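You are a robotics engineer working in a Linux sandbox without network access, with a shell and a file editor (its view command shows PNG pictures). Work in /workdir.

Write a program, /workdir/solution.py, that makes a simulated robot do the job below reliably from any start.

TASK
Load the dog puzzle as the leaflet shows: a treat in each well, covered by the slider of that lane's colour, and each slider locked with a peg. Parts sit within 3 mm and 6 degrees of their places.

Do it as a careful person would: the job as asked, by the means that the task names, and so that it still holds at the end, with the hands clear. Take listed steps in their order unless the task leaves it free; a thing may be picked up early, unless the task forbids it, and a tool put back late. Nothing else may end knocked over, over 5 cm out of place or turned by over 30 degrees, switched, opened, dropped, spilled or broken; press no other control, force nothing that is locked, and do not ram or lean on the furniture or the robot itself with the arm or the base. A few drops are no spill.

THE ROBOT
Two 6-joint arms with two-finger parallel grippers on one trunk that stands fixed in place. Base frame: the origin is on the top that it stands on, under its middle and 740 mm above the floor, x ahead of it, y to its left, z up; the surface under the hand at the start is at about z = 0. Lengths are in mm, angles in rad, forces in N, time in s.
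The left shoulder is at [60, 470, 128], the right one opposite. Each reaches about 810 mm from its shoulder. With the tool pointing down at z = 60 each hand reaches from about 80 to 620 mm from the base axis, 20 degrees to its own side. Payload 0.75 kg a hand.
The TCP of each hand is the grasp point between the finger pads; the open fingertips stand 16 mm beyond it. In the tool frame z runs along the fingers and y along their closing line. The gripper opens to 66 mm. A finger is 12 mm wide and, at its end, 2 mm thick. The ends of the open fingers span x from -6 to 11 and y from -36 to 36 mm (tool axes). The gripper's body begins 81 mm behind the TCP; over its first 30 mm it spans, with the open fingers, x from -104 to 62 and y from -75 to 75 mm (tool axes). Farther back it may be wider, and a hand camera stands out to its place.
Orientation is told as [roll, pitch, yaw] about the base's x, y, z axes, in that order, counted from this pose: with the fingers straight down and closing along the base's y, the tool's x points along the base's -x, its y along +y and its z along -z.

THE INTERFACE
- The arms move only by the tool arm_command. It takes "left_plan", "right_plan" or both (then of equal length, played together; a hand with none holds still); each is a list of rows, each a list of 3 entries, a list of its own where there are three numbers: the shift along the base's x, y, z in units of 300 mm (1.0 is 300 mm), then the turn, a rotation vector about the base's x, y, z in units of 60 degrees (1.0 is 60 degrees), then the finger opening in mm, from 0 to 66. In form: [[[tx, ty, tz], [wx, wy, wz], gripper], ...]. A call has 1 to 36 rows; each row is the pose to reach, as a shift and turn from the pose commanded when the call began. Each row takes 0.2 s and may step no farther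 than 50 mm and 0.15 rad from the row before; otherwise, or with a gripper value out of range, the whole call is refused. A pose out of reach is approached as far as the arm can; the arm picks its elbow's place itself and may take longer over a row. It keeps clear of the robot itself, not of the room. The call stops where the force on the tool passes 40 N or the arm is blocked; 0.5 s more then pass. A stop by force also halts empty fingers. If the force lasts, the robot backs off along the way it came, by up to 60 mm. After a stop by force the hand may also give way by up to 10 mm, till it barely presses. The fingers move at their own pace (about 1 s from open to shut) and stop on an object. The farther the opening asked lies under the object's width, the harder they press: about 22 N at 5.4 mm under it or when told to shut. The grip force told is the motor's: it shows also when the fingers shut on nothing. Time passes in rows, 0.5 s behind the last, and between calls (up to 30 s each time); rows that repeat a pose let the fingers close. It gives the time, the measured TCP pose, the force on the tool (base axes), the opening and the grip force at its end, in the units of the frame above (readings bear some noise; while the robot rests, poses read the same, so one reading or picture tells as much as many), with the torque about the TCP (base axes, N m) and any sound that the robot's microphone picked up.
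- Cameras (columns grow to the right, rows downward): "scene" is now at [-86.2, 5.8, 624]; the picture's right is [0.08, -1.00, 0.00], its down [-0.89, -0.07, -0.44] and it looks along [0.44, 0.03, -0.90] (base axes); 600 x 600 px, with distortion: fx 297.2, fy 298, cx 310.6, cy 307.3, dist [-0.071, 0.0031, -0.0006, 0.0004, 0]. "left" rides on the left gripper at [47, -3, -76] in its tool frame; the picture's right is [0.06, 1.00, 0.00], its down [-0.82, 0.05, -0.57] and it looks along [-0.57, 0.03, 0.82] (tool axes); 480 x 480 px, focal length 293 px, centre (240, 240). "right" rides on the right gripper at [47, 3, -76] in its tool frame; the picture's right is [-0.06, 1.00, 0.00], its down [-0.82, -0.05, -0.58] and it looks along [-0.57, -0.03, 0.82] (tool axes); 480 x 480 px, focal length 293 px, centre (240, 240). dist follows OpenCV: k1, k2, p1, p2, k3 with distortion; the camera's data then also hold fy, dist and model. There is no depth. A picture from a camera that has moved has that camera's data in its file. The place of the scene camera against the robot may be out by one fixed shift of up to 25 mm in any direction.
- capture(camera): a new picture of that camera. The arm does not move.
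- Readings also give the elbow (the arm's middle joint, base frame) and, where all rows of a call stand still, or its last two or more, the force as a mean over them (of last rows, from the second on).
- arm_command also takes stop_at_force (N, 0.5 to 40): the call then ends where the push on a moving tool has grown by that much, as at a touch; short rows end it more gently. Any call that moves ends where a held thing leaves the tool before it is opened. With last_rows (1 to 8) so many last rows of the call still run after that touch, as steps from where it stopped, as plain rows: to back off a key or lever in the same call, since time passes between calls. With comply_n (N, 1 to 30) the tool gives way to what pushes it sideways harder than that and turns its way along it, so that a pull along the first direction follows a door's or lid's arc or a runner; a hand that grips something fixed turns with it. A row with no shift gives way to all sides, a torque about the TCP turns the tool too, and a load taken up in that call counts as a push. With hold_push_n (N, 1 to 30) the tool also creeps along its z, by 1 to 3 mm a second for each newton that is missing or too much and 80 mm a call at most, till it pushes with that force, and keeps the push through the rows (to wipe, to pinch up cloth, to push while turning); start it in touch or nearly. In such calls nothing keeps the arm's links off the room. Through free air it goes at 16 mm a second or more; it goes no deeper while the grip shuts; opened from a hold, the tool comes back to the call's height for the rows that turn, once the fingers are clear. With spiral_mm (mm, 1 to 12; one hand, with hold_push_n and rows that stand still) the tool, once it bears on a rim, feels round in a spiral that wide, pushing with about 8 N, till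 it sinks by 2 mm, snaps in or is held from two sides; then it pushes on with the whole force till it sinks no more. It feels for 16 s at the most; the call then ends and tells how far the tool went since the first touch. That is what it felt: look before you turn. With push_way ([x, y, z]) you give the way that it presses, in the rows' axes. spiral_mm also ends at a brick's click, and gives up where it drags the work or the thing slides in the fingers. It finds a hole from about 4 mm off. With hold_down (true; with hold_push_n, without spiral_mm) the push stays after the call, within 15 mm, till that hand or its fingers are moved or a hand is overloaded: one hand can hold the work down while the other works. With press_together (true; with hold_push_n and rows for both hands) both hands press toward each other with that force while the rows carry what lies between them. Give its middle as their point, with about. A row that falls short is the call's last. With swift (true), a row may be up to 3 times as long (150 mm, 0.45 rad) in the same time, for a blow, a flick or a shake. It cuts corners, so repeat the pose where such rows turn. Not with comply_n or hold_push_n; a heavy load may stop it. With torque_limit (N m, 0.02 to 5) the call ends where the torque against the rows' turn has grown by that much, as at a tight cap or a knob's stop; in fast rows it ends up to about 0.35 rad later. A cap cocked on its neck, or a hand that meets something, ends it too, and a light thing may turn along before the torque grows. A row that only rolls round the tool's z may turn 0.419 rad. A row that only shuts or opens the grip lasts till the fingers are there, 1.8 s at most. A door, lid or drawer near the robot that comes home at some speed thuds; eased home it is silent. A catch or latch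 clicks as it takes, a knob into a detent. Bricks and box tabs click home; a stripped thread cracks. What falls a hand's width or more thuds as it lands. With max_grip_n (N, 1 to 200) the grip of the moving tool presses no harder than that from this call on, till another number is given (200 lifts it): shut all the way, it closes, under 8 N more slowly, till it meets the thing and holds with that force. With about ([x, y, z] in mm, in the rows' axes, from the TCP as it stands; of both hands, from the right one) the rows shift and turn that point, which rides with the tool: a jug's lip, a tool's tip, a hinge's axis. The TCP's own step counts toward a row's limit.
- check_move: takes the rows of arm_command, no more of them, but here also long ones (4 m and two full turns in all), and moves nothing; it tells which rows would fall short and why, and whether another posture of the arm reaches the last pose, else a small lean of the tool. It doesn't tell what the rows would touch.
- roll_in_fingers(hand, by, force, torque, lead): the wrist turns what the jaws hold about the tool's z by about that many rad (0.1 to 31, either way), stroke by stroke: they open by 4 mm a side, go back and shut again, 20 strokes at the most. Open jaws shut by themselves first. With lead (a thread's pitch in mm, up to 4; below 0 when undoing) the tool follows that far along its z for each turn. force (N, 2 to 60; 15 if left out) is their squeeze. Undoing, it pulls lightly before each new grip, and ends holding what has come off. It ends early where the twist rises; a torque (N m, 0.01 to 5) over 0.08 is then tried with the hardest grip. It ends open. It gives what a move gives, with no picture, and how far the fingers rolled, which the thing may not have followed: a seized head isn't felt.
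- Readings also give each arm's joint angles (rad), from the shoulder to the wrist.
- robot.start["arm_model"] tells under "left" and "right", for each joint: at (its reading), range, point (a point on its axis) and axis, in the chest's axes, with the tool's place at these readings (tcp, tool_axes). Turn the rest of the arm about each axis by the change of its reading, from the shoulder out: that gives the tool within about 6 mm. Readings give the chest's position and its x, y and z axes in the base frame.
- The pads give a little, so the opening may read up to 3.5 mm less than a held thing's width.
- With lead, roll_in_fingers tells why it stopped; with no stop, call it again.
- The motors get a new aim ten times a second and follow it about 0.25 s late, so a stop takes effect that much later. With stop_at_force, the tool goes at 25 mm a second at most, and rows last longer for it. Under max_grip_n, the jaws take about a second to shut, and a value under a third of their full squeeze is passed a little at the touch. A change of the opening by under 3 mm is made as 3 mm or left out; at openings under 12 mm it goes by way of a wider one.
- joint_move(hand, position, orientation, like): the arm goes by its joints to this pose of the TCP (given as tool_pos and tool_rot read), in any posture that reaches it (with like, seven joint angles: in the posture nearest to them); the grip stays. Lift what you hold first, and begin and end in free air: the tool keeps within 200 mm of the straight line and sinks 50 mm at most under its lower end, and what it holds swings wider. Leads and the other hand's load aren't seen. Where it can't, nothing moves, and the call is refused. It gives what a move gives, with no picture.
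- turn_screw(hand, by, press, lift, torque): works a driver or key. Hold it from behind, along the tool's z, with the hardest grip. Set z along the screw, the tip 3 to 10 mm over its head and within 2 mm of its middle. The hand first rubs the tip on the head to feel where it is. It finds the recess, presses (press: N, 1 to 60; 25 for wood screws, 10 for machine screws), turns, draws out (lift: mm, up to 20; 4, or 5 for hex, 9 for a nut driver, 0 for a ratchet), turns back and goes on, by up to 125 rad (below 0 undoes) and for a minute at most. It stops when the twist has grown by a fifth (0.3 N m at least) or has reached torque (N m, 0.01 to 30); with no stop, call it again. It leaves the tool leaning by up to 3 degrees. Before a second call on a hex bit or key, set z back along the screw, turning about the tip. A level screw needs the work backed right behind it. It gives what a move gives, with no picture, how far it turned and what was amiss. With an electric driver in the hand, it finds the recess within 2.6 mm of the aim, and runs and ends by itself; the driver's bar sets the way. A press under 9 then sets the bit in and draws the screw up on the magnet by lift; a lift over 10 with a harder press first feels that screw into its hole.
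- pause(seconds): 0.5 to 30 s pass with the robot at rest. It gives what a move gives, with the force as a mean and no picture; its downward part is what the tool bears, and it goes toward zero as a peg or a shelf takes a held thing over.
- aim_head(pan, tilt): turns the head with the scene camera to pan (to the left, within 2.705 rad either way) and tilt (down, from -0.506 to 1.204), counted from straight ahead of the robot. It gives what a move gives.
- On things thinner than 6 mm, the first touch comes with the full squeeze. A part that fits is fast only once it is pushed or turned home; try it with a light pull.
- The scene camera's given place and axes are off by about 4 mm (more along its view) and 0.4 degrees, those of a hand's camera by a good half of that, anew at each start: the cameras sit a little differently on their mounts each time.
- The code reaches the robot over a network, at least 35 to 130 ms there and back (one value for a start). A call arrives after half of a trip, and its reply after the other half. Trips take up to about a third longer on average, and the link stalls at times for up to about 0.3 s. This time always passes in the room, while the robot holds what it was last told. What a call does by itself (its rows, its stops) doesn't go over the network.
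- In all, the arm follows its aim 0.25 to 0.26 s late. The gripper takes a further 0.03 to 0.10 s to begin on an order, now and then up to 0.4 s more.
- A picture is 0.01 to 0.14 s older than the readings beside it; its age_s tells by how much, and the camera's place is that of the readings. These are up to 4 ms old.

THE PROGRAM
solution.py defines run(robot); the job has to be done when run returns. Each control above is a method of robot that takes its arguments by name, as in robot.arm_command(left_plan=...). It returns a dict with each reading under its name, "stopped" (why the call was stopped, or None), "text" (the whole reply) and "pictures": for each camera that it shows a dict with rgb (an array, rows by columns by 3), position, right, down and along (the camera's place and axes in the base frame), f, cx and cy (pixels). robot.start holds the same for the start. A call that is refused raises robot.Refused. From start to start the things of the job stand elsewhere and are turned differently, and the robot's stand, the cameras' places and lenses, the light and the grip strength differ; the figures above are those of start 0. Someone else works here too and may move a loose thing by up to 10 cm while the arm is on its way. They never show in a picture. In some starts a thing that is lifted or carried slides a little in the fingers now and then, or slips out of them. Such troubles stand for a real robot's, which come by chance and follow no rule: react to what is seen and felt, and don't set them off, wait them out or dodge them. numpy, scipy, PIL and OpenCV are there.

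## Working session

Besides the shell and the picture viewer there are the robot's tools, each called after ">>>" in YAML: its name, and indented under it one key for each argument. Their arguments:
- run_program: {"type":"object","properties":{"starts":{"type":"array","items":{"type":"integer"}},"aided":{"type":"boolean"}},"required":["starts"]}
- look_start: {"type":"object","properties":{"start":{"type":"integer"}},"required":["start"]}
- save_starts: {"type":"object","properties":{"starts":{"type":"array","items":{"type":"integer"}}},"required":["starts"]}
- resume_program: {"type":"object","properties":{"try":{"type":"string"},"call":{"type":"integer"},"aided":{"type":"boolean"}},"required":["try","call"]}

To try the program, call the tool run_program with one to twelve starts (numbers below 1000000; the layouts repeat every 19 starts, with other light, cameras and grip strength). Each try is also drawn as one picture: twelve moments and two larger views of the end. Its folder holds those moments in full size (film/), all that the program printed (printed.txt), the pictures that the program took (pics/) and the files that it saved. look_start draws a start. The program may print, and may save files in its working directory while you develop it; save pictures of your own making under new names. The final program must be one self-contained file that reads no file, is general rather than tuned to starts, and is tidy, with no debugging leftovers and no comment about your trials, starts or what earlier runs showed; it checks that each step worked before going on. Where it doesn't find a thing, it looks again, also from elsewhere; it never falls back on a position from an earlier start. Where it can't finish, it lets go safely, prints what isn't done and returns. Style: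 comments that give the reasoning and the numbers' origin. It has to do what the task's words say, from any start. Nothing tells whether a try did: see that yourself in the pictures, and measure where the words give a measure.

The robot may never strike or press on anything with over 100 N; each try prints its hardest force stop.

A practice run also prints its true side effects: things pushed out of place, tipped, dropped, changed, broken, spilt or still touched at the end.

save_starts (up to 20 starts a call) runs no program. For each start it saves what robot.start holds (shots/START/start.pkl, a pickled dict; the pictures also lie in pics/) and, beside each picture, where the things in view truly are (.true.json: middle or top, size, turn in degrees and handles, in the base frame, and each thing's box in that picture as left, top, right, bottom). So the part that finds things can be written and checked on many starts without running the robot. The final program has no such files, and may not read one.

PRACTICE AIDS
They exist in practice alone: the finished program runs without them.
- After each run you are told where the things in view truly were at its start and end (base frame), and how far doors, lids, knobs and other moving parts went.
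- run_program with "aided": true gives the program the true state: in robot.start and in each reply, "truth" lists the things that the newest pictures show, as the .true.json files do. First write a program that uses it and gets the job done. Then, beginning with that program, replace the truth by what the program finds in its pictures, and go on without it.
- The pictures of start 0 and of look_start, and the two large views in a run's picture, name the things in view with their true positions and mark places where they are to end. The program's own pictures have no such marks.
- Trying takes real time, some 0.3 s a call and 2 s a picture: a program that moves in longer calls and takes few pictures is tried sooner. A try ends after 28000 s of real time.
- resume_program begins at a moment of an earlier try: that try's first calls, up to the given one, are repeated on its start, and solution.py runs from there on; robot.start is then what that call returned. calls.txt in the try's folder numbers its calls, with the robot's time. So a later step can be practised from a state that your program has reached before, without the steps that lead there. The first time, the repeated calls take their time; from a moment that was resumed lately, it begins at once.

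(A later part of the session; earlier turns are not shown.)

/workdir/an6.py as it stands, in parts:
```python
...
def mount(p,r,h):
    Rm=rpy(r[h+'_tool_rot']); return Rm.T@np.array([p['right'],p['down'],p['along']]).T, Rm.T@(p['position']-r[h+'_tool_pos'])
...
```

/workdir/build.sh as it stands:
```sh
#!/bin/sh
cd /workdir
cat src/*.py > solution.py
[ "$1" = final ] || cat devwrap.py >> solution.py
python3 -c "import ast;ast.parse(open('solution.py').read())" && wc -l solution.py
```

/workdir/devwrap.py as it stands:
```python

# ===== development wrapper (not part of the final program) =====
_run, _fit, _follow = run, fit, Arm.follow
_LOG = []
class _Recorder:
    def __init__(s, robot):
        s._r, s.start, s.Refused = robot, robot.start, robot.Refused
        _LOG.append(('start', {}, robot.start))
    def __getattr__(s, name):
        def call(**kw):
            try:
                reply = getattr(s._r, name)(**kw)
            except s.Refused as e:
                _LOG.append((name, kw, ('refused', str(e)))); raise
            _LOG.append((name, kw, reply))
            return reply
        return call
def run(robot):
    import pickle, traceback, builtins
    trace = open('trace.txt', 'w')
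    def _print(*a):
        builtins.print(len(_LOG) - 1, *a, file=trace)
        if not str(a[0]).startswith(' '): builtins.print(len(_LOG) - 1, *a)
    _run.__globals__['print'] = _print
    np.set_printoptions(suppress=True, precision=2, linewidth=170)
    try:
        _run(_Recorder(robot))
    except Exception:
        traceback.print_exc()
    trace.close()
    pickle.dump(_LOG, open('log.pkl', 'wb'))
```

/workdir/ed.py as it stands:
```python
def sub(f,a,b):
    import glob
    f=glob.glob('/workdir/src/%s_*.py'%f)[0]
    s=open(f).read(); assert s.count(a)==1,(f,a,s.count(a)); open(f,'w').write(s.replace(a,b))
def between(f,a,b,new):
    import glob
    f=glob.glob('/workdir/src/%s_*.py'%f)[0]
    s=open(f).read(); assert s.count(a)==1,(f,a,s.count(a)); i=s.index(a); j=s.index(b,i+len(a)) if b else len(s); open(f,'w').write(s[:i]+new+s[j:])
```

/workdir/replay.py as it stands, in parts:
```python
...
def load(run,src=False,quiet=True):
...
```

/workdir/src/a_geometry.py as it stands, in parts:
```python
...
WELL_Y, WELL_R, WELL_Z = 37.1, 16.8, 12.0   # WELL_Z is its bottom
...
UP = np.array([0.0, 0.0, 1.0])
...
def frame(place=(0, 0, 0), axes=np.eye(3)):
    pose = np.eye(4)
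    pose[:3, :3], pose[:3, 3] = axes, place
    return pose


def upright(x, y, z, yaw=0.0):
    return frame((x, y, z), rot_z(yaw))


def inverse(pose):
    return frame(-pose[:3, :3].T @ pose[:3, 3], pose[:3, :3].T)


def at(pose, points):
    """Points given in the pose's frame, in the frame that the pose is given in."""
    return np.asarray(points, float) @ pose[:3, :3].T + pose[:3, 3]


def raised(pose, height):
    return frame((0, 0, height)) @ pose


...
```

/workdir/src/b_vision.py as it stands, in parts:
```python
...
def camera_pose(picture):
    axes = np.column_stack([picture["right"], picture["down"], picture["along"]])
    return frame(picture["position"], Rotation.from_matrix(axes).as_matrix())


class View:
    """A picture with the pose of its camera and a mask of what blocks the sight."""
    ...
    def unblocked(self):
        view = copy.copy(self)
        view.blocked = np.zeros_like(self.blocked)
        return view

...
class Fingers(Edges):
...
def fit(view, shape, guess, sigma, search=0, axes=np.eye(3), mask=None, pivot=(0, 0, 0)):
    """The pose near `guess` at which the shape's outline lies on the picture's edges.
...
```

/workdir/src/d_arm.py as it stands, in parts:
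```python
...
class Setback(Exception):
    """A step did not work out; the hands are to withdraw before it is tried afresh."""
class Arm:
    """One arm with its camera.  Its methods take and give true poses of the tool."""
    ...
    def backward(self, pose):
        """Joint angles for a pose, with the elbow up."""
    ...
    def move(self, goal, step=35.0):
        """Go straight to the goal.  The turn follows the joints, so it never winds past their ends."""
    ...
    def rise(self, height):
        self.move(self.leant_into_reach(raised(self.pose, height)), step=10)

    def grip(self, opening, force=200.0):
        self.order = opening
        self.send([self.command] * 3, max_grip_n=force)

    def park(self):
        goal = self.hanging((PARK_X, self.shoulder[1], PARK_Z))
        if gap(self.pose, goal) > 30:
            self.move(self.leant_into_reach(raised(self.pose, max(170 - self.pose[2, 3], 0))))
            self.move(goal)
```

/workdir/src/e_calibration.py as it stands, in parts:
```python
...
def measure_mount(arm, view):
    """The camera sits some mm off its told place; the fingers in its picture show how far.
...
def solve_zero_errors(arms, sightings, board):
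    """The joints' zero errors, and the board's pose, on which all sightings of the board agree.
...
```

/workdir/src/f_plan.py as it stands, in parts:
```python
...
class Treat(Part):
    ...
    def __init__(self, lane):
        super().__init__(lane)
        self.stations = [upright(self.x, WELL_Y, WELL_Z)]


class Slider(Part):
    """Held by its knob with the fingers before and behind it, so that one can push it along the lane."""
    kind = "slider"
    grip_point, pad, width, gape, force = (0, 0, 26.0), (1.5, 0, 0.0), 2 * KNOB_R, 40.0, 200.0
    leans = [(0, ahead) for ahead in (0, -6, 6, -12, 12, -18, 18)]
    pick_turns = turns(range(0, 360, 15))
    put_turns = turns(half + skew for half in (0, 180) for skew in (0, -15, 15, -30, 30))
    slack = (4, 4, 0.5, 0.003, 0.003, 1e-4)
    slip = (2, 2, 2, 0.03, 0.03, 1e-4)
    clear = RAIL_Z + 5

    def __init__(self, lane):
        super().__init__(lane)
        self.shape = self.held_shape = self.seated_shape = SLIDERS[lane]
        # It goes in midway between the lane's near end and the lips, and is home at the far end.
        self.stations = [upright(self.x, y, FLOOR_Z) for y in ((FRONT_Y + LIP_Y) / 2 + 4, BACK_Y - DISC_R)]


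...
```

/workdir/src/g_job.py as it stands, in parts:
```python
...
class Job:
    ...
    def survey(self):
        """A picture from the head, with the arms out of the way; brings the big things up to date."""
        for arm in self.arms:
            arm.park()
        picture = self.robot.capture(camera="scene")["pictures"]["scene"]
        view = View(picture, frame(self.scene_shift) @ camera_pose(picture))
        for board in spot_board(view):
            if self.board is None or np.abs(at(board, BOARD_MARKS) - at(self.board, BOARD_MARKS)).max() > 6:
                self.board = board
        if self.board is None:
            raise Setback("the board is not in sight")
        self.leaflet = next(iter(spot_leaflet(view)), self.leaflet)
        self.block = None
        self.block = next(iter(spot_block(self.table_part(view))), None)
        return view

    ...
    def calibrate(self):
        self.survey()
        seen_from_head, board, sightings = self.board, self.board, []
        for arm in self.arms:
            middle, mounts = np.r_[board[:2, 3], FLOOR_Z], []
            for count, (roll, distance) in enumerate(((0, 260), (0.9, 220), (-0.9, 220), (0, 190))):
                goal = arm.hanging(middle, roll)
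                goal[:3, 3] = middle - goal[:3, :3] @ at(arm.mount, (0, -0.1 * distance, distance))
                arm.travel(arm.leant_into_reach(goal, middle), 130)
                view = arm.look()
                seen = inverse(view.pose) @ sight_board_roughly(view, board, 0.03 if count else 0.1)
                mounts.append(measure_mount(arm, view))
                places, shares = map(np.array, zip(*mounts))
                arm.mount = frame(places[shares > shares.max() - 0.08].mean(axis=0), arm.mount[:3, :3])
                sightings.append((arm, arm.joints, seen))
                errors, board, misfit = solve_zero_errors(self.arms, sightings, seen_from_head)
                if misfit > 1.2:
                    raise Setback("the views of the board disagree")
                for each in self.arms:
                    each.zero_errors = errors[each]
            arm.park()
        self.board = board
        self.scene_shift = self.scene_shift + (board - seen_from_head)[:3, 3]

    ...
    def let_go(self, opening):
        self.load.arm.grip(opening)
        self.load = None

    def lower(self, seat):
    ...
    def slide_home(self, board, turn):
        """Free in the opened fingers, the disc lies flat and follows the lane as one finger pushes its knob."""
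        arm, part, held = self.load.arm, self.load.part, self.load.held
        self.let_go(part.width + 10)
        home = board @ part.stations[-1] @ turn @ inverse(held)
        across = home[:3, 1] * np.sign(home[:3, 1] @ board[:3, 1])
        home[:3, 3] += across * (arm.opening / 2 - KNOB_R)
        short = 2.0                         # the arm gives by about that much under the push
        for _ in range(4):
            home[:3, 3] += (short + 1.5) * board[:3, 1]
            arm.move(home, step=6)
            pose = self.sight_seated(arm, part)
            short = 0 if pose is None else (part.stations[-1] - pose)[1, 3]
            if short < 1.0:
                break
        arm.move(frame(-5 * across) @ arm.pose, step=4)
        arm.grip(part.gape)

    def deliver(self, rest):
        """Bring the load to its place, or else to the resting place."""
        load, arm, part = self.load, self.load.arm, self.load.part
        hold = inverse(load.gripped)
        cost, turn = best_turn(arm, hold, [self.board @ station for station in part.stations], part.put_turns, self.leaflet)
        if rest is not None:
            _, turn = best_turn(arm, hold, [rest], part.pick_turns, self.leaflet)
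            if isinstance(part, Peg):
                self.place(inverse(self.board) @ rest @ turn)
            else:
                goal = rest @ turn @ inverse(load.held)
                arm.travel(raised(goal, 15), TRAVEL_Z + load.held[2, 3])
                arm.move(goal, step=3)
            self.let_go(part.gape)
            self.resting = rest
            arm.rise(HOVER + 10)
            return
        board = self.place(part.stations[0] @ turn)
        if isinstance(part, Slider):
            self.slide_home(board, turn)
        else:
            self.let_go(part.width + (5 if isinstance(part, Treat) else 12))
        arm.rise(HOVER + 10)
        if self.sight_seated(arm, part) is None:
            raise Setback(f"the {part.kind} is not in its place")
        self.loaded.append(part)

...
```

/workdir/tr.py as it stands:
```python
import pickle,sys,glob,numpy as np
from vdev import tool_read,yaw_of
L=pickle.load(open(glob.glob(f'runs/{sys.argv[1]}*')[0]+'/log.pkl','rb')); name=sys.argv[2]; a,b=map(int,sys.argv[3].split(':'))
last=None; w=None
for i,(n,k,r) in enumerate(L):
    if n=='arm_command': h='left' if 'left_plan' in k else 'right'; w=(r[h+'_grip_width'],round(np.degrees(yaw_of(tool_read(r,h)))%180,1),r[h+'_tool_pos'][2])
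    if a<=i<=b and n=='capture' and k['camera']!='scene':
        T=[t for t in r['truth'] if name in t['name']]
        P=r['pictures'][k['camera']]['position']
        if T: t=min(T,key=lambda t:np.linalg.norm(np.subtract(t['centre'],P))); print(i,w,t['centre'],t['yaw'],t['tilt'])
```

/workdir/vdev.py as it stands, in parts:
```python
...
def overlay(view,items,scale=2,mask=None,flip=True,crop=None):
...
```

```bash
cd /workdir && echo == 9; sed -n '/^[678][0-9] /p' runs/011_start9/trace.txt; python3 tr.py 011_start9 treat 60:110; echo == 15; head -32 runs/011_start15/trace.txt; python3 tr.py 011_start15 treat 36:130; echo == 18; sed -n '/^2[7-9][0-9] /p;/^3[0-4][0-9] /p' runs/011_start18/trace.txt;  python3 tr.py 011_start18 'bone peg' 270:350
```

```text
== 9
63  treat in the yellow lane left cost 0.2 [280.23 368.09   3.92] rest None
74    held treat 0.94 0.94 [-0.48  0.05  0.12] [ 0.   0.5 -0. ]
78    held treat 0.21 0.21 [-0.18  0.06  0.15] [-0.   -0.74  0.  ]
81    held treat 0.38 0.46 [-3.12  0.12 -0.28] [-0.    0.22 -0.  ]
83    lower treat short -1.0 tip [-0.3   0.04 18.56]
84    lower treat short -1.7 tip [-0.53  0.02 11.03]
85    lower treat short -0.2 tip [0.13 0.62 5.61]
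86    lower treat short 1.5 tip [0.5  0.28 0.48]
87 SETBACK treat in the yellow lane the left arm was stopped: stopped in row 1 (left hand): the force on the tool passed its limit at 40 N (the readings are from after the stop); the commanded pose is now the measured one
63 (35.8, np.float64(174.9), 111.7) [278.0, 368.0, 13.0] -82.0 0
66 (35.8, np.float64(1.7), 64.6) [278.0, 368.0, 13.0] -82.0 0
68 (35.8, np.float64(2.7), 28.8) [278.0, 368.0, 13.0] -82.0 0
74 (16.0, np.float64(3.5), 66.2) [280.0, 367.0, 50.0] -82.0 0
78 (16.0, np.float64(146.6), 100.8) [235.0, 59.0, 83.0] -119.0 1
81 (16.0, np.float64(146.8), 63.5) [235.0, 60.0, 46.0] -119.0 1
95 (21.8, np.float64(146.7), 103.1) [236.0, 60.0, 21.0] -119.0 0
101 (21.8, np.float64(146.7), 103.5) [236.0, 60.0, 21.0] -119.0 0
107 (21.8, np.float64(146.6), 104.0) [236.0, 60.0, 21.0] -119.0 0
== 15
31  treat in the blue lane left cost 0.6 [138.93 213.08   3.89] rest None
41    held treat 0.97 0.97 [-0.45  0.01  0.15] [ 0.   -0.35 -0.  ]
46    held treat 0.94 0.94 [-0.37  0.01 -0.35] [ 0.    1.41 -0.  ]
49    held treat 0.39 0.42 [-0.32 -0.21  0.2 ] [ 0.  -0.3 -0. ]
54    lower treat short 1.2 tip [ 0.18 -0.1  20.11]
55    lower treat short 1.9 tip [ 0.53 -0.17 14.15]
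56    lower treat short 2.3 tip [0.83 0.15 7.9 ]
57    lower treat short 5.1 tip [ 0.81 -0.06  4.08]
61    held treat 0.97 0.94 [-0.37 -0.03 -0.36] [0.   1.25 0.  ]
63    held treat 0.38 0.37 [-0.34 -0.22  0.2 ] [ 0.   -0.36  0.  ]
66    lower treat short 2.4 tip [-0.15 -0.39 21.28]
67    lower treat short 1.1 tip [ 0.29 -0.59 13.29]
68    lower treat short 0.2 tip [-0.61  0.28  5.83]
69    lower treat short 5.2 tip [ 1.23 -0.07  4.2 ]
73    held treat 0.97 1.00 [-0.39 -0.   -0.28] [-0.    0.82  0.  ]
76    held treat 0.40 0.37 [-0.22 -0.23 -1.01] [ 0.    2.04 -0.  ]
78    lower treat short -2.2 tip [-1.56  0.93 16.71]
79    lower treat short 0.8 tip [-0.05  0.08 13.06]
80    lower treat short 1.6 tip [ 0.04 -0.19  7.17]
81    lower treat short 4.7 tip [0.57 0.36 3.66]
85    held treat 0.91 0.91 [-0.4   0.02 -0.48] [-0.    2.09  0.  ]
87    held treat 0.39 0.37 [-0.33 -0.22  0.21] [ 0.   -0.34 -0.  ]
91    lower treat short 3.3 tip [ 0.4  -1.03 22.05]
92    lower treat short 1.6 tip [-0.31  0.07 13.77]
93    lower treat short 3.0 tip [ 0.57 -0.33  8.57]
94    lower treat short 5.3 tip [1.67 0.1  4.25]
94 SETBACK treat in the blue lane the treat would not go in
103    held treat 0.91 0.91 [-0.39  0.   -0.49] [-0.    2.05  0.  ]
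112    held treat 0.39 0.37 [-0.32 -0.22  0.21] [ 0.   -0.33 -0.  ]
117    lower treat short 0.5 tip [ 0.22  0.29 19.53]
118    lower treat short 2.5 tip [ 0.7   0.07 14.87]
119    lower treat short 2.8 tip [ 1.06 -0.32  8.5 ]
37 (36.0, np.float64(151.1), 29.2) [110.0, 260.0, 13.0] -56.0 0
41 (15.8, np.float64(149.8), 67.8) [140.0, 209.0, 51.0] -36.0 0
46 (15.8, np.float64(138.0), 104.9) [207.0, -99.0, 86.0] -44.0 1
49 (15.8, np.float64(138.9), 67.0) [207.0, -99.0, 48.0] -44.0 1
61 (15.8, np.float64(138.3), 104.5) [206.0, -101.0, 86.0] -44.0 2
63 (15.8, np.float64(138.5), 64.9) [207.0, -99.0, 46.0] -44.0 1
73 (15.8, np.float64(138.2), 107.4) [208.0, -100.0, 88.0] -44.0 2
76 (15.8, np.float64(138.7), 66.1) [207.0, -98.0, 47.0] -44.0 1
85 (15.8, np.float64(138.1), 102.7) [206.0, -98.0, 83.0] -44.0 1
87 (15.8, np.float64(138.8), 66.1) [207.0, -99.0, 48.0] -44.0 2
103 (15.8, np.float64(138.0), 99.5) [205.0, -99.0, 81.0] -44.0 2
112 (15.8, np.float64(138.8), 67.0) [206.0, -98.0, 48.0] -44.0 2
124 (15.8, np.float64(138.5), 97.8) [207.0, -99.0, 79.0] -44.0 2
127 (15.8, np.float64(139.0), 65.8) [206.0, -99.0, 47.0] -44.0 2
== 18
274    held peg 1.00 1.00 [ 0.59  0.1  -0.47] [-0.5   0.14 -0.  ]
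283    lower peg short 10.5 tip [ 2.71 -3.41 28.55]
287    held peg 1.00 1.00 [ 0.66  0.16 -0.59] [-0.75  0.34 -0.  ]
296    held peg 0.97 0.97 [ 0.63  0.12 -0.48] [-0.56  0.37 -0.  ]
305    lower peg short 10.2 tip [ 2.25 -3.67 28.2 ]
309    held peg 1.00 1.00 [ 0.77  0.14 -0.6 ] [-0.64  0.49 -0.  ]
317    held peg 0.97 0.97 [ 0.74  0.1  -0.46] [-0.52  0.49 -0.  ]
326    lower peg short 10.2 tip [ 1.15 -2.24 28.27]
330    held peg 1.00 1.00 [ 0.78  0.16 -0.58] [-0.77  0.62 -0.  ]
339    held peg 0.97 0.97 [ 0.86  0.13 -0.63] [-0.68  0.48 -0.  ]
348    lower peg short 10.1 tip [ 0.32 -2.39 28.09]
348 SETBACK peg in the blue lane the peg would not go in
274 (13.1, np.float64(5.2), 105.7) [313.0, 31.0, 77.0] -1.0 0
287 (13.1, np.float64(5.2), 140.9) [314.0, 32.0, 112.0] -1.0 1
296 (13.1, np.float64(5.4), 105.5) [314.0, 32.0, 77.0] -1.0 1
309 (12.9, np.float64(5.4), 140.2) [315.0, 33.0, 111.0] 0.0 0
317 (12.9, np.float64(5.4), 105.4) [314.0, 32.0, 77.0] -1.0 0
330 (12.9, np.float64(5.4), 134.6) [312.0, 33.0, 106.0] 0.0 1
339 (12.9, np.float64(5.0), 105.2) [313.0, 31.0, 77.0] -1.0 1
```

```bash
cd /workdir && grep -A14 'slider in the blue lane .* cost' runs/011_start18/trace.txt; python3 tr.py 011_start18 'blue slider' 120:200; grep -h 'check slider' runs/011_start1[1-6]/trace.txt | sed 's/check slider in the//; s/lane share//; s/\] .*/]/' | tr '\n' ';'; python3 - <<'E'
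import pickle
L=pickle.load(open('runs/011_start9/log.pkl','rb'))
for i in range(82,90):
    r=L[i][2]; print(i,r.get('left_contact_force'),r.get('left_tool_pos'),r.get('left_grip_width'),r.get('left_grasp_force'))
E
```

```text
124  slider in the blue lane right cost 0.0 [ 159.98 -264.05    1.19] rest [120. -93.   0.]
136    held slider 1.00 1.00 [ 1.    0.39 -0.3 ] [0.71 0.53 0.  ]
149  slider in the blue lane left cost 0.1 [125.81 -92.9    0.3 ] rest None
165    held slider 0.92 0.92 [ 0.55  0.06 -1.53] [-0.04  0.66 -0.  ]
169    held slider 1.00 0.99 [ 0.28  0.24 -1.35] [0.31 1.36 0.  ]
172    held slider 0.98 0.98 [ 1.45  0.09 -1.23] [ 0.02 -0.96  0.  ]
174    lower slider short -0.8 tip [ 0.65 -0.2   3.89]
175    lower slider short 2.5 tip [ 1.2  -0.38  1.46]
178    check slider in the blue lane share 0.64 [ 1.42 -0.41 -0.24] [-0.04 -0.02  0.  ]
182    check slider in the blue lane share 0.87 [-1.11 -7.88 -0.76] [ 0.01  0.02 -0.  ]
187  slider in the yellow lane right cost 0.1 [ 306.88 -160.09    1.77] rest None
196    held slider 1.00 1.00 [ 0.58  0.27 -0.46] [ 0.18  0.58 -0.  ]
200    held slider 0.60 0.60 [-2.47 -0.25 -0.87] [-1.89  2.97  0.  ]
202    held slider 0.71 0.72 [-0.14  0.34  1.69] [-0.92  1.4  -0.  ]
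204    lower slider short -1.1 tip [-0.43  0.97  3.52]
205    lower slider short -0.2 tip [ 0.48  0.65 -1.16]
208    check slider in the yellow lane share 0.80 [ 0.53  0.66 -1.12] [-0.02 -0.1   0.  ]
124 (40.0, np.float64(58.5), 111.7) [167.0, -265.0, 17.0] -113.0 0
127 (40.0, np.float64(58.4), 64.6) [167.0, -265.0, 17.0] -113.0 0
129 (40.0, np.float64(58.1), 28.8) [167.0, -265.0, 17.0] -113.0 0
136 (14.7, np.float64(58.6), 62.8) [166.0, -264.0, 54.0] -113.0 0
149 (39.8, np.float64(73.8), 109.4) [132.0, -94.0, 17.0] -98.0 0
156 (39.6, np.float64(126.6), 62.0) [132.0, -94.0, 17.0] -98.0 0
161 (39.6, np.float64(126.6), 23.3) [132.0, -94.0, 17.0] -98.0 0
165 (14.5, np.float64(126.4), 53.7) [133.0, -94.0, 47.0] -98.0 1
169 (14.5, np.float64(155.5), 98.7) [315.0, 4.0, 90.0] -69.0 0
172 (14.5, np.float64(155.6), 70.1) [313.0, 5.0, 61.0] -69.0 1
178 (27.6, np.float64(155.4), 56.5) [315.0, 70.0, 51.0] -98.0 0
182 (39.6, np.float64(155.4), 99.8) [312.0, 63.0, 51.0] -100.0 0
187 (39.8, np.float64(43.9), 110.0) [312.0, 63.0, 51.0] -100.0 0
190 (39.8, np.float64(43.7), 63.7) [312.0, 63.0, 51.0] -100.0 0
192 (39.8, np.float64(43.5), 27.8) [312.0, 63.0, 51.0] -100.0 0
196 (14.7, np.float64(43.5), 62.2) [312.0, 63.0, 51.0] -100.0 0
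200 (14.7, np.float64(28.3), 101.9) [312.0, 63.0, 51.0] -100.0 0
191     red  0.93 [ 0.78 -0.3   0.15];195     red  0.95 [ 0.5  -0.21 -0.85];256     yellow  0.81 [ 0.93 -1.68  0.3 ];258     yellow  0.89 [ 0.57 -0.36  0.2 ];262     yellow  0.81 [ 0.88 -0.21 -0.51];311     blue  0.93 [ 0.96 -0.75  0.35];315     blue  0.94 [ 0.33 -2.92  0.17];190     blue  0.94 [-1.1  -2.69  0.61];192     blue  0.95 [-1.02 -0.2   0.6 ];196     blue  0.94 [-0.83 -0.18  0.11];231     yellow  0.89 [ 0.07 -1.19 -1.16];233     yellow  0.80 [ 0.08  0.7  -1.2 ];237     yellow  0.94 [-0.96 -0.28 -0.26];270     red  0.80 [ 0.55  0.72 -1.03];274     red  0.70 [ 0.19 -1.93 -0.94];159     blue  0.69 [ 1.61 -2.41 -0.42];161     blue  0.82 [ 2.53 -0.57 -0.76];165     blue  0.73 [ 1.05 -0.12 -0.13];196     yellow  0.78 [0.98 0.3  0.66];200     yellow  0.69 [ 1.32 -0.16  0.27];264     red  0.83 [ 0.11  0.68 -0.44];268     red  0.68 [ 0.89  0.63 -0.54];183     blue  0.76 [0.98 0.1  0.1 ];187     blue  0.63 [ 1.32 -0.5  -0.64];241     yellow  0.80 [ 0.77 -0.16  0.21];245     yellow  0.61 [ 0.82 -0.33 -0.13];298     red  0.79 [ 1.27 -0.24  0.23];302     red  0.56 [ 1.14 -0.58  0.24];174     red  0.85 [ 2.35 -0.48 -0.78];178     red  0.59 [ 1.19 -0.38  0.03];216     yellow  0.78 [1.58 0.44 0.36];220     yellow  0.53 [ 2.14  0.16 -0.29];257     blue  0.76 [ 3.6  -1.62 -2.44];259     blue  1.00 [ 2.47 -0.57 -1.  ];263     blue  0.60 [ 1.19 -0.34 -0.26];82 [-0.5, -0.2, -4.6] [235.6, 59.1, 64.1] 16.0 5.9
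83 [0.3, -0.6, 3.5] [235.3, 59.1, 56.5] 16.0 6.5
84 [-0.2, -0.6, 3.2] [235.1, 59.2, 49.0] 16.0 6.1
85 [0.8, -1.5, 3.2] [236.0, 59.4, 43.6] 16.0 6.1
86 [0.1, 2.0, 10.6] [236.2, 58.9, 38.5] 16.0 5.5
87 [1.3, -1.5, 0.2] [236.5, 58.5, 41.1] 19.8 0.0
88 [0.1, -1.6, -3.0] [238.0, 55.4, 176.1] 21.8 0.1
89 [-3.6, 0.6, -4.4] [278.5, 461.9, 245.0] 21.8 0.1
```

```bash
cd /workdir && python3 replay.py 011_start10 0:12 && cp v/m.png v/m1.png
```

```text
(no output)
```

View /workdir/v/m1.png

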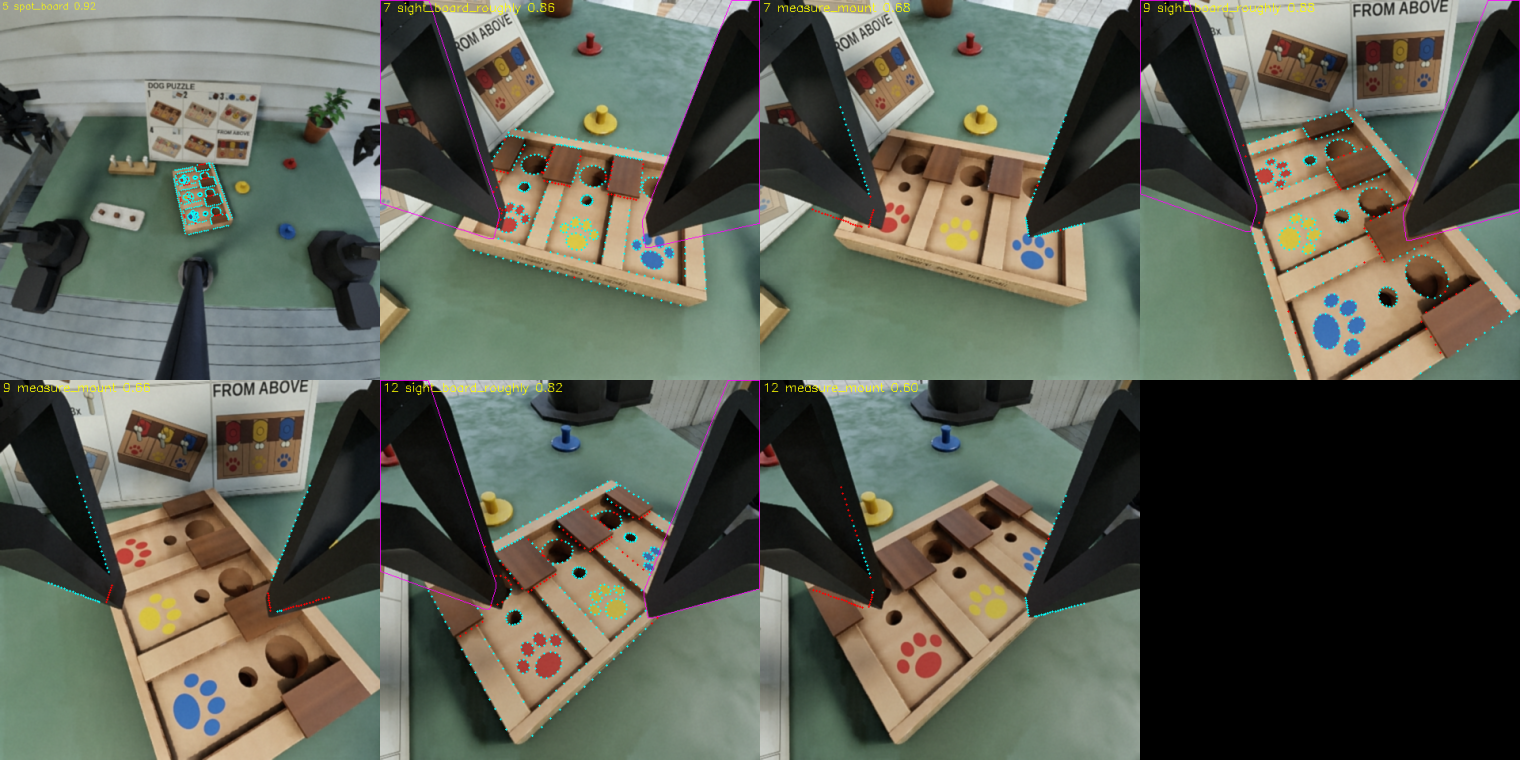

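```bash
cd /workdir && python3 - <<'E'
from ed import *
between('e','    pose, share = fit(view.unblocked(), Fingers','    return at(inverse(pose)','''    fingers = Fingers(arm.opening)
    pose, share = max((fit(view.unblocked(), fingers, frame(back * view.pose[:3, 2]) @ arm.pose,
                           (4, 4, 4, 1e-4, 1e-4, 1e-4), 24) for back in np.arange(-10, 11, 2.5)),
                      key=lambda found: found[1])
''')
E
cat > t14.py <<'E'
from vdev import *
class R: pass
for d in sorted(glob.glob('runs/01[01]_start*')):
    L=pickle.load(open(d+'/log.pkl','rb')); r=R(); r.start=L[0][2]; line=d[9:]
    for side in ('left','right'):
        arm=Arm(r,side); out=[]
        for n,k,rep in L[1:34]:
            if n=='capture' and k['camera']==side and len(out)<4:
                p=rep['pictures'][side]; arm.joints=arm.backward(camera_pose(p)@inverse(arm.told_mount)); v=View(p,arm.pose@arm.mount)
                out.append(measure_mount(arm,v))
        if out:
            P,S=map(np.array,zip(*out)); line+='  %s sd %.2f sh %s'%((P[S.argmax()]-arm.mount[:3,3]).round(1),P.std(0).max(),(S*100).astype(int))
    print(line)
E
python3 t14.py
```

```text
start0  [-1.5  2.5  2. ] sd 0.03 sh [93 96 84 77]  [-1.6 -0.2 -2. ] sd 0.02 sh [86 87 96 83]
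start2  [-2.7 -1.9  3.5] sd 0.08 sh [95 90 92 92]  [ 0.2 -3.7 -1.6] sd 0.11 sh [96 83 79 93]
start3  [-1.  -0.3  2. ] sd 0.06 sh [78 96 88 92]  [-0.5 -1.3  3.1] sd 3.37 sh [70 69 71 70]
start4  [ 2.8  0.6 -3.1] sd 0.03 sh [97 82 98 91]  [-0.5 -0.2 -1.7] sd 0.04 sh [ 98  88 100  98]
start5  [ 2.4 -0.6  0.8] sd 0.06 sh [84 97 81 92]  [-3.7 -3.2  2.7] sd 0.07 sh [98 90 93 92]
start6  [-1.6  1.7  2.6] sd 0.05 sh [80 97 76 86]  [-0.4 -0.6  0.9] sd 0.08 sh [77 87 97 90]
start7  [ 0.7 -1.4 -1.2] sd 0.08 sh [91 95 92 94]  [-3.2 -1.9  2.5] sd 0.03 sh [98 83 97 96]
start8  [-0.8  0.2  2.7] sd 0.05 sh [88 92 96 85]  [-0.   0.8 -3.2] sd 0.04 sh [97 88 85 88]
start10  [ 5.3  2.1 -5. ] sd 0.03 sh [ 94 100  90  95]
start11  [ 0.4 -2.   0.2] sd 0.22 sh [71 88 89 87]  [-2.8 -0.5  1.7] sd 0.02 sh [93 94 95 90]
start12  [-2.3  0.8  4.7] sd 0.05 sh [92 97 83 87]  [-0.5  0.4  2.2] sd 0.06 sh [92 81 98 91]
start13  [ 1.5  0.8 -0.6] sd 0.03 sh [91 98 86 82]  [2.2 0.3 0.4] sd 0.10 sh [ 93  87 100  84]
start14  [ 1.4  3.3 -1.9] sd 0.07 sh [88 89 80 97]  [0.6 1.2 0.4] sd 0.03 sh [90 86 98 91]
start15  [ 1.  -0.1 -1.6] sd 0.09 sh [94 91 97 95]  [ 0.   1.  -2.4] sd 0.08 sh [100  83 100 100]
start16  [ 3.5  1.2 -0.6] sd 0.04 sh [ 97 100  80 100]  [ 2.8  0.4 -0.9] sd 0.03 sh [82 96 94 95]
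start18  [ 1.1  1.9 -0.1] sd 0.02 sh [94 97 94 82]  [-2.6 -1.8 -0.7] sd 0.16 sh [79 80 96 89]
start9  [ 1.4 -1.4  0.4] sd 0.11 sh [95 96 94 95]  [ 0.5 -2.8 -2. ] sd 0.05 sh [92 94 90 92]
```

```bash
cd /workdir && cat > t15.py <<'E'
from vdev import *
class R: pass
L=pickle.load(open('runs/010_start3/log.pkl','rb')); r=R(); r.start=L[0][2]; side='right'
arm=Arm(r,side); ims=[]
for n,k,rep in L[1:34]:
    if n=='capture' and k['camera']==side and len(ims)<4:
        p=rep['pictures'][side]; arm.joints=arm.backward(camera_pose(p)@inverse(arm.told_mount)); v=View(p,arm.pose@arm.mount)
        F=Fingers(arm.opening); res=[fit(v,F,frame(b*v.pose[:3,2])@arm.pose,(4,4,4,1e-4,1e-4,1e-4),24) for b in np.arange(-10,11,2.5)]
        print([((at(inverse(P),v.pose[:3,3])-arm.mount[:3,3]).round(1).tolist(),int(100*s)) for P,s in res])
        ims.append(overlay(v,[(F,max(res,key=lambda x:x[1])[0])],1)[60:340])
cv2.imwrite('v/m.png',np.vstack([np.hstack(ims[:2]),np.hstack(ims[2:])])[...,::-1])
E
python3 t15.py
```

```text
[([-2.3, -2.9, 10.0], 63), ([-2.3, -2.9, 10.0], 63), ([-2.3, -2.9, 10.0], 63), ([0.9, -0.1, -0.6], 68), ([0.9, -0.1, -0.6], 68), ([0.9, -0.1, -0.6], 68), ([0.9, -0.1, -0.7], 68), ([2.5, -1.3, -6.3], 70), ([2.5, -1.3, -6.4], 70)]
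[([-2.5, -2.9, 8.2], 50), ([-2.4, -2.9, 8.2], 50), ([0.7, -0.1, -1.3], 69), ([0.7, -0.1, -1.3], 68), ([0.7, -0.1, -1.4], 68), ([0.7, -0.1, -1.4], 68), ([0.7, -0.1, -1.4], 68), ([3.2, -1.9, -8.3], 69), ([3.2, -1.9, -8.3], 68)]
[([-2.5, -3.0, 8.2], 61), ([-2.5, -3.0, 8.2], 61), ([-0.5, -1.3, 3.1], 71), ([0.7, -0.1, -1.6], 69), ([0.7, -0.1, -1.6], 69), ([0.7, -0.1, -1.7], 69), ([0.8, -0.1, -1.7], 69), ([0.8, -0.1, -1.7], 69), ([0.8, -0.1, -1.7], 69)]
[([-2.5, -2.9, 8.3], 61), ([-2.5, -2.9, 8.3], 61), ([-2.5, -2.9, 8.3], 61), ([0.9, -0.1, -0.5], 70), ([0.9, -0.1, -0.5], 70), ([0.9, -0.1, -0.5], 70), ([0.9, -0.1, -0.5], 70), ([0.9, -0.1, -0.6], 70), ([2.4, -1.3, -6.2], 65)]
```

View /workdir/v/m.png

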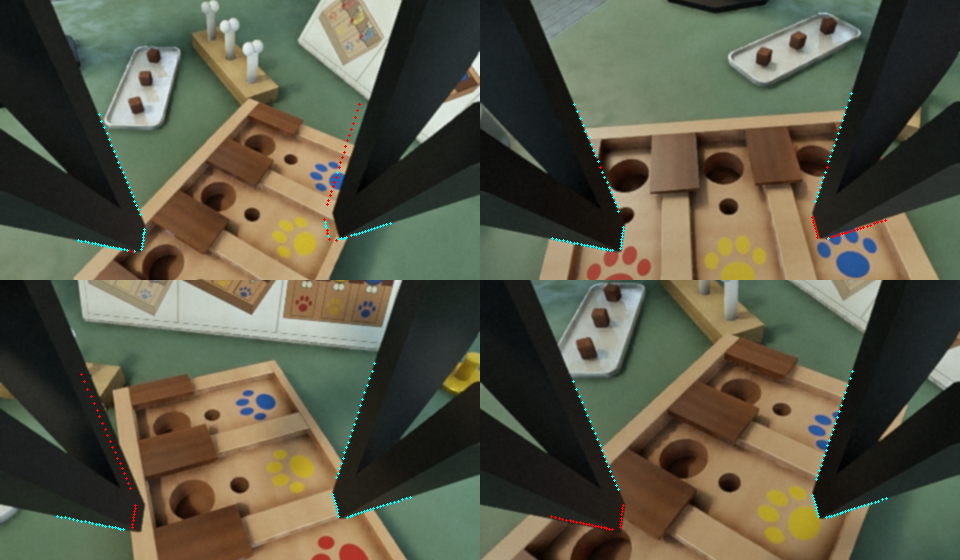

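```bash
cd /workdir && python3 - <<'E'
from ed import *
between('e','def measure_mount','def sight_board_roughly','''def measure_mount(arm, view):
    """The camera sits some mm off its told place; the fingers in its picture show how far.

    Gives the camera's pose in the tool frame, and how clear the fingers' outline was.
    """
    fingers = Fingers(arm.opening)
    pose, share = max((fit(view.unblocked(), fingers, frame(back * view.pose[:3, 2]) @ arm.pose,
                           (4, 4, 4, 0.004, 0.004, 0.01), 24, view.pose[:3, :3], pivot=arm.mount[:3, 3])
                       for back in np.arange(-10, 11, 2.5)), key=lambda found: found[1])
    return inverse(pose) @ view.pose, share


''')
E
sed -i 's/P,S=map(np.array,zip(\*out)); line+=.*/T,S=map(np.array,zip(*out)); P=T[:,:3,3]; line+="  %s r%s sd %.2f sh %s"%((P[S.argmax()]-arm.mount[:3,3]).round(1),np.degrees(rot_vector(arm.mount[:3,:3].T@T[S.argmax(),:3,:3])).round(1),P.std(0).max(),(S*100).astype(int))/' t14.py; python3 t14.py
```

```text
start0  [-1.6  2.1  1.9] r[ 0.1  0.2 -0. ] sd 0.15 sh [93 97 85 77]  [-1.6  0.  -2. ] r[ 0.  -0.1  0. ] sd 0.07 sh [86 87 96 83]
start2  [-2.8 -2.1  3.4] r[ 0.1  0.1 -0.3] sd 0.05 sh [95 92 93 90]  [ 0.  -3.2 -1.7] r[ 0.1 -0.3  0. ] sd 4.59 sh [97 85 81 95]
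start3  [-1.1 -0.7  2. ] r[0.  0.2 0.1] sd 0.08 sh [77 96 88 92]  [ 0.8  0.2 -1. ] r[ 0.  -0.1  0.5] sd 0.05 sh [94 97 97 95]
start4  [ 2.7  0.3 -3.2] r[0.1 0.1 0. ] sd 0.04 sh [97 82 98 91]  [-0.5  0.3 -1.6] r[-0.  -0.3 -0. ] sd 0.06 sh [ 98  88 100  98]
start5  [ 2.2 -0.9  0.7] r[ 0.1  0.1 -0. ] sd 3.90 sh [86 97 81 92]  [-3.6 -3.   2.8] r[-0.1 -0.2 -0.2] sd 0.04 sh [98 90 95 93]
start6  [-1.6  1.6  2.6] r[-0.   0.  -0.1] sd 4.46 sh [81 98 78 87]  [-0.5 -0.1  0.9] r[ 0.1 -0.3  0.2] sd 0.09 sh [80 86 98 91]
start7  [ 0.8 -1.6 -1. ] r[-0.2  0.1 -0.1] sd 0.10 sh [90 95 92 94]  [-3.1 -1.5  2.6] r[-0.  -0.2 -0.1] sd 0.03 sh [98 83 97 96]
start8  [-0.9 -0.   2.7] r[ 0.   0.1 -0. ] sd 0.07 sh [88 91 95 84]  [-0.1  1.3 -3.2] r[ 0.  -0.2  0.1] sd 0.04 sh [97 88 87 88]
start10  [ 5.3  1.6 -4.9] r[-0.1  0.2  0.1] sd 0.05 sh [93 98 90 95]
start11  [ 0.6 -1.9  0.2] r[-0.1  0.   0.4] sd 0.08 sh [81 97 90 96]  [-2.8 -0.2  1.8] r[-0.  -0.2  0.1] sd 0.06 sh [93 94 94 89]
start12  [-2.3  0.5  4.7] r[-0.   0.1 -0. ] sd 0.04 sh [92 98 83 87]  [-0.6  0.8  2.2] r[ 0.  -0.2  0.1] sd 0.06 sh [92 83 98 91]
start13  [ 1.5  0.7 -0.5] r[-0.   0.1  0.1] sd 0.07 sh [91 98 86 82]  [2.1 0.8 0.3] r[ 0.1 -0.3  0.2] sd 0.04 sh [ 93  88 100  89]
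start14  [ 1.3  3.1 -2. ] r[ 0.   0.1 -0.1] sd 0.09 sh [89 87 80 97]  [0.5 1.3 0.4] r[ 0.  -0.1  0.1] sd 0.02 sh [90 87 98 91]
start15  [ 0.9 -0.3 -1.6] r[0.1 0.1 0.2] sd 0.05 sh [92 91 97 95]  [-0.1  1.5 -2.4] r[ 0.1 -0.3  0.1] sd 0.10 sh [100  84 100 100]
start16  [ 3.4  0.8 -0.6] r[ 0.1  0.2 -0.1] sd 0.05 sh [ 97 100  80 100]  [ 2.8  0.7 -0.9] r[-0.  -0.2  0.1] sd 4.30 sh [85 96 94 95]
start18  [ 1.1  1.8 -0. ] r[-0.   0.1 -0. ] sd 0.09 sh [94 97 94 80]  [-2.6 -1.8 -0.6] r[-0.  -0.1 -0.3] sd 0.06 sh [91 86 98 93]
start9  [ 1.3 -1.7  0.4] r[ 0.1  0.1 -0.3] sd 0.02 sh [97 97 97 94]  [ 0.3 -2.5 -2.1] r[ 0.1 -0.2 -0.1] sd 0.04 sh [92 95 90 93]
```

```bash
cd /workdir && python3 - <<'E'
from ed import *
sub('e','(4, 4, 4, 0.004, 0.004, 0.01)','(4, 4, 4, 1e-4, 1e-4, 0.01)')
sub('e','def sight_board_roughly','''def agreed_mount(mounts):
    """The measure that most others bear out: with one edge in shadow, a single one can be far off."""
    def support(found):
        return found[1] + sum(share for mount, share in mounts if np.linalg.norm((mount - found[0])[:3, 3]) < 1)
    return max(mounts, key=support)[0]


def sight_board_roughly''')
between('g','                places, shares = map','        self.board = board\n        self.scene','''                arm.mount = agreed_mount(mounts)
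                sightings.append((arm, arm.joints, seen))
                errors, board, misfit = solve_zero_errors(self.arms, sightings, seen_from_head)
                for each in self.arms:
                    each.zero_errors = errors[each]
            arm.park()
            print(' calibration', arm.side, 'misfit %.2f' % misfit)
            if misfit > 1.2:                # four times what good views leave
                raise Setback("the views of the board disagree")
''')
sub('f','''        self.stations = [upright(self.x, WELL_Y, WELL_Z)]
''','''        # It is let go 9 mm over the bottom: any deeper, the opening fingers would wedge in the rim.
        self.stations = [upright(self.x, WELL_Y, z) for z in (WELL_Z + 9, WELL_Z)]
''')
sub('f','(0, 0, 26.0), (1.5','(0, 0, 27.0), (1.5')
sub('g','''        self.load.arm.grip(opening)
        self.load = None
''','''        arm, self.load = self.load.arm, None
        arm.grip(opening)
''')
sub('g','''        home = board @ part.stations[-1] @ turn @ inverse(held)
''','''        arm.rise(5)                         # the fingertips then pass over the disc and the lips
        home = raised(board @ part.stations[-1] @ turn @ inverse(held), 5)
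''')
sub('g','''        arm.move(frame(-5 * across) @ arm.pose, step=4)
        arm.grip(part.gape)
''','''        arm.move(frame(2 * UP - 4 * across) @ arm.pose, step=4)
''')
sub('g','(5 if isinstance(part, Treat) else 12)','(3 if isinstance(part, Treat) else 12)')
E
./build.sh
```

```text
1323 solution.py
```

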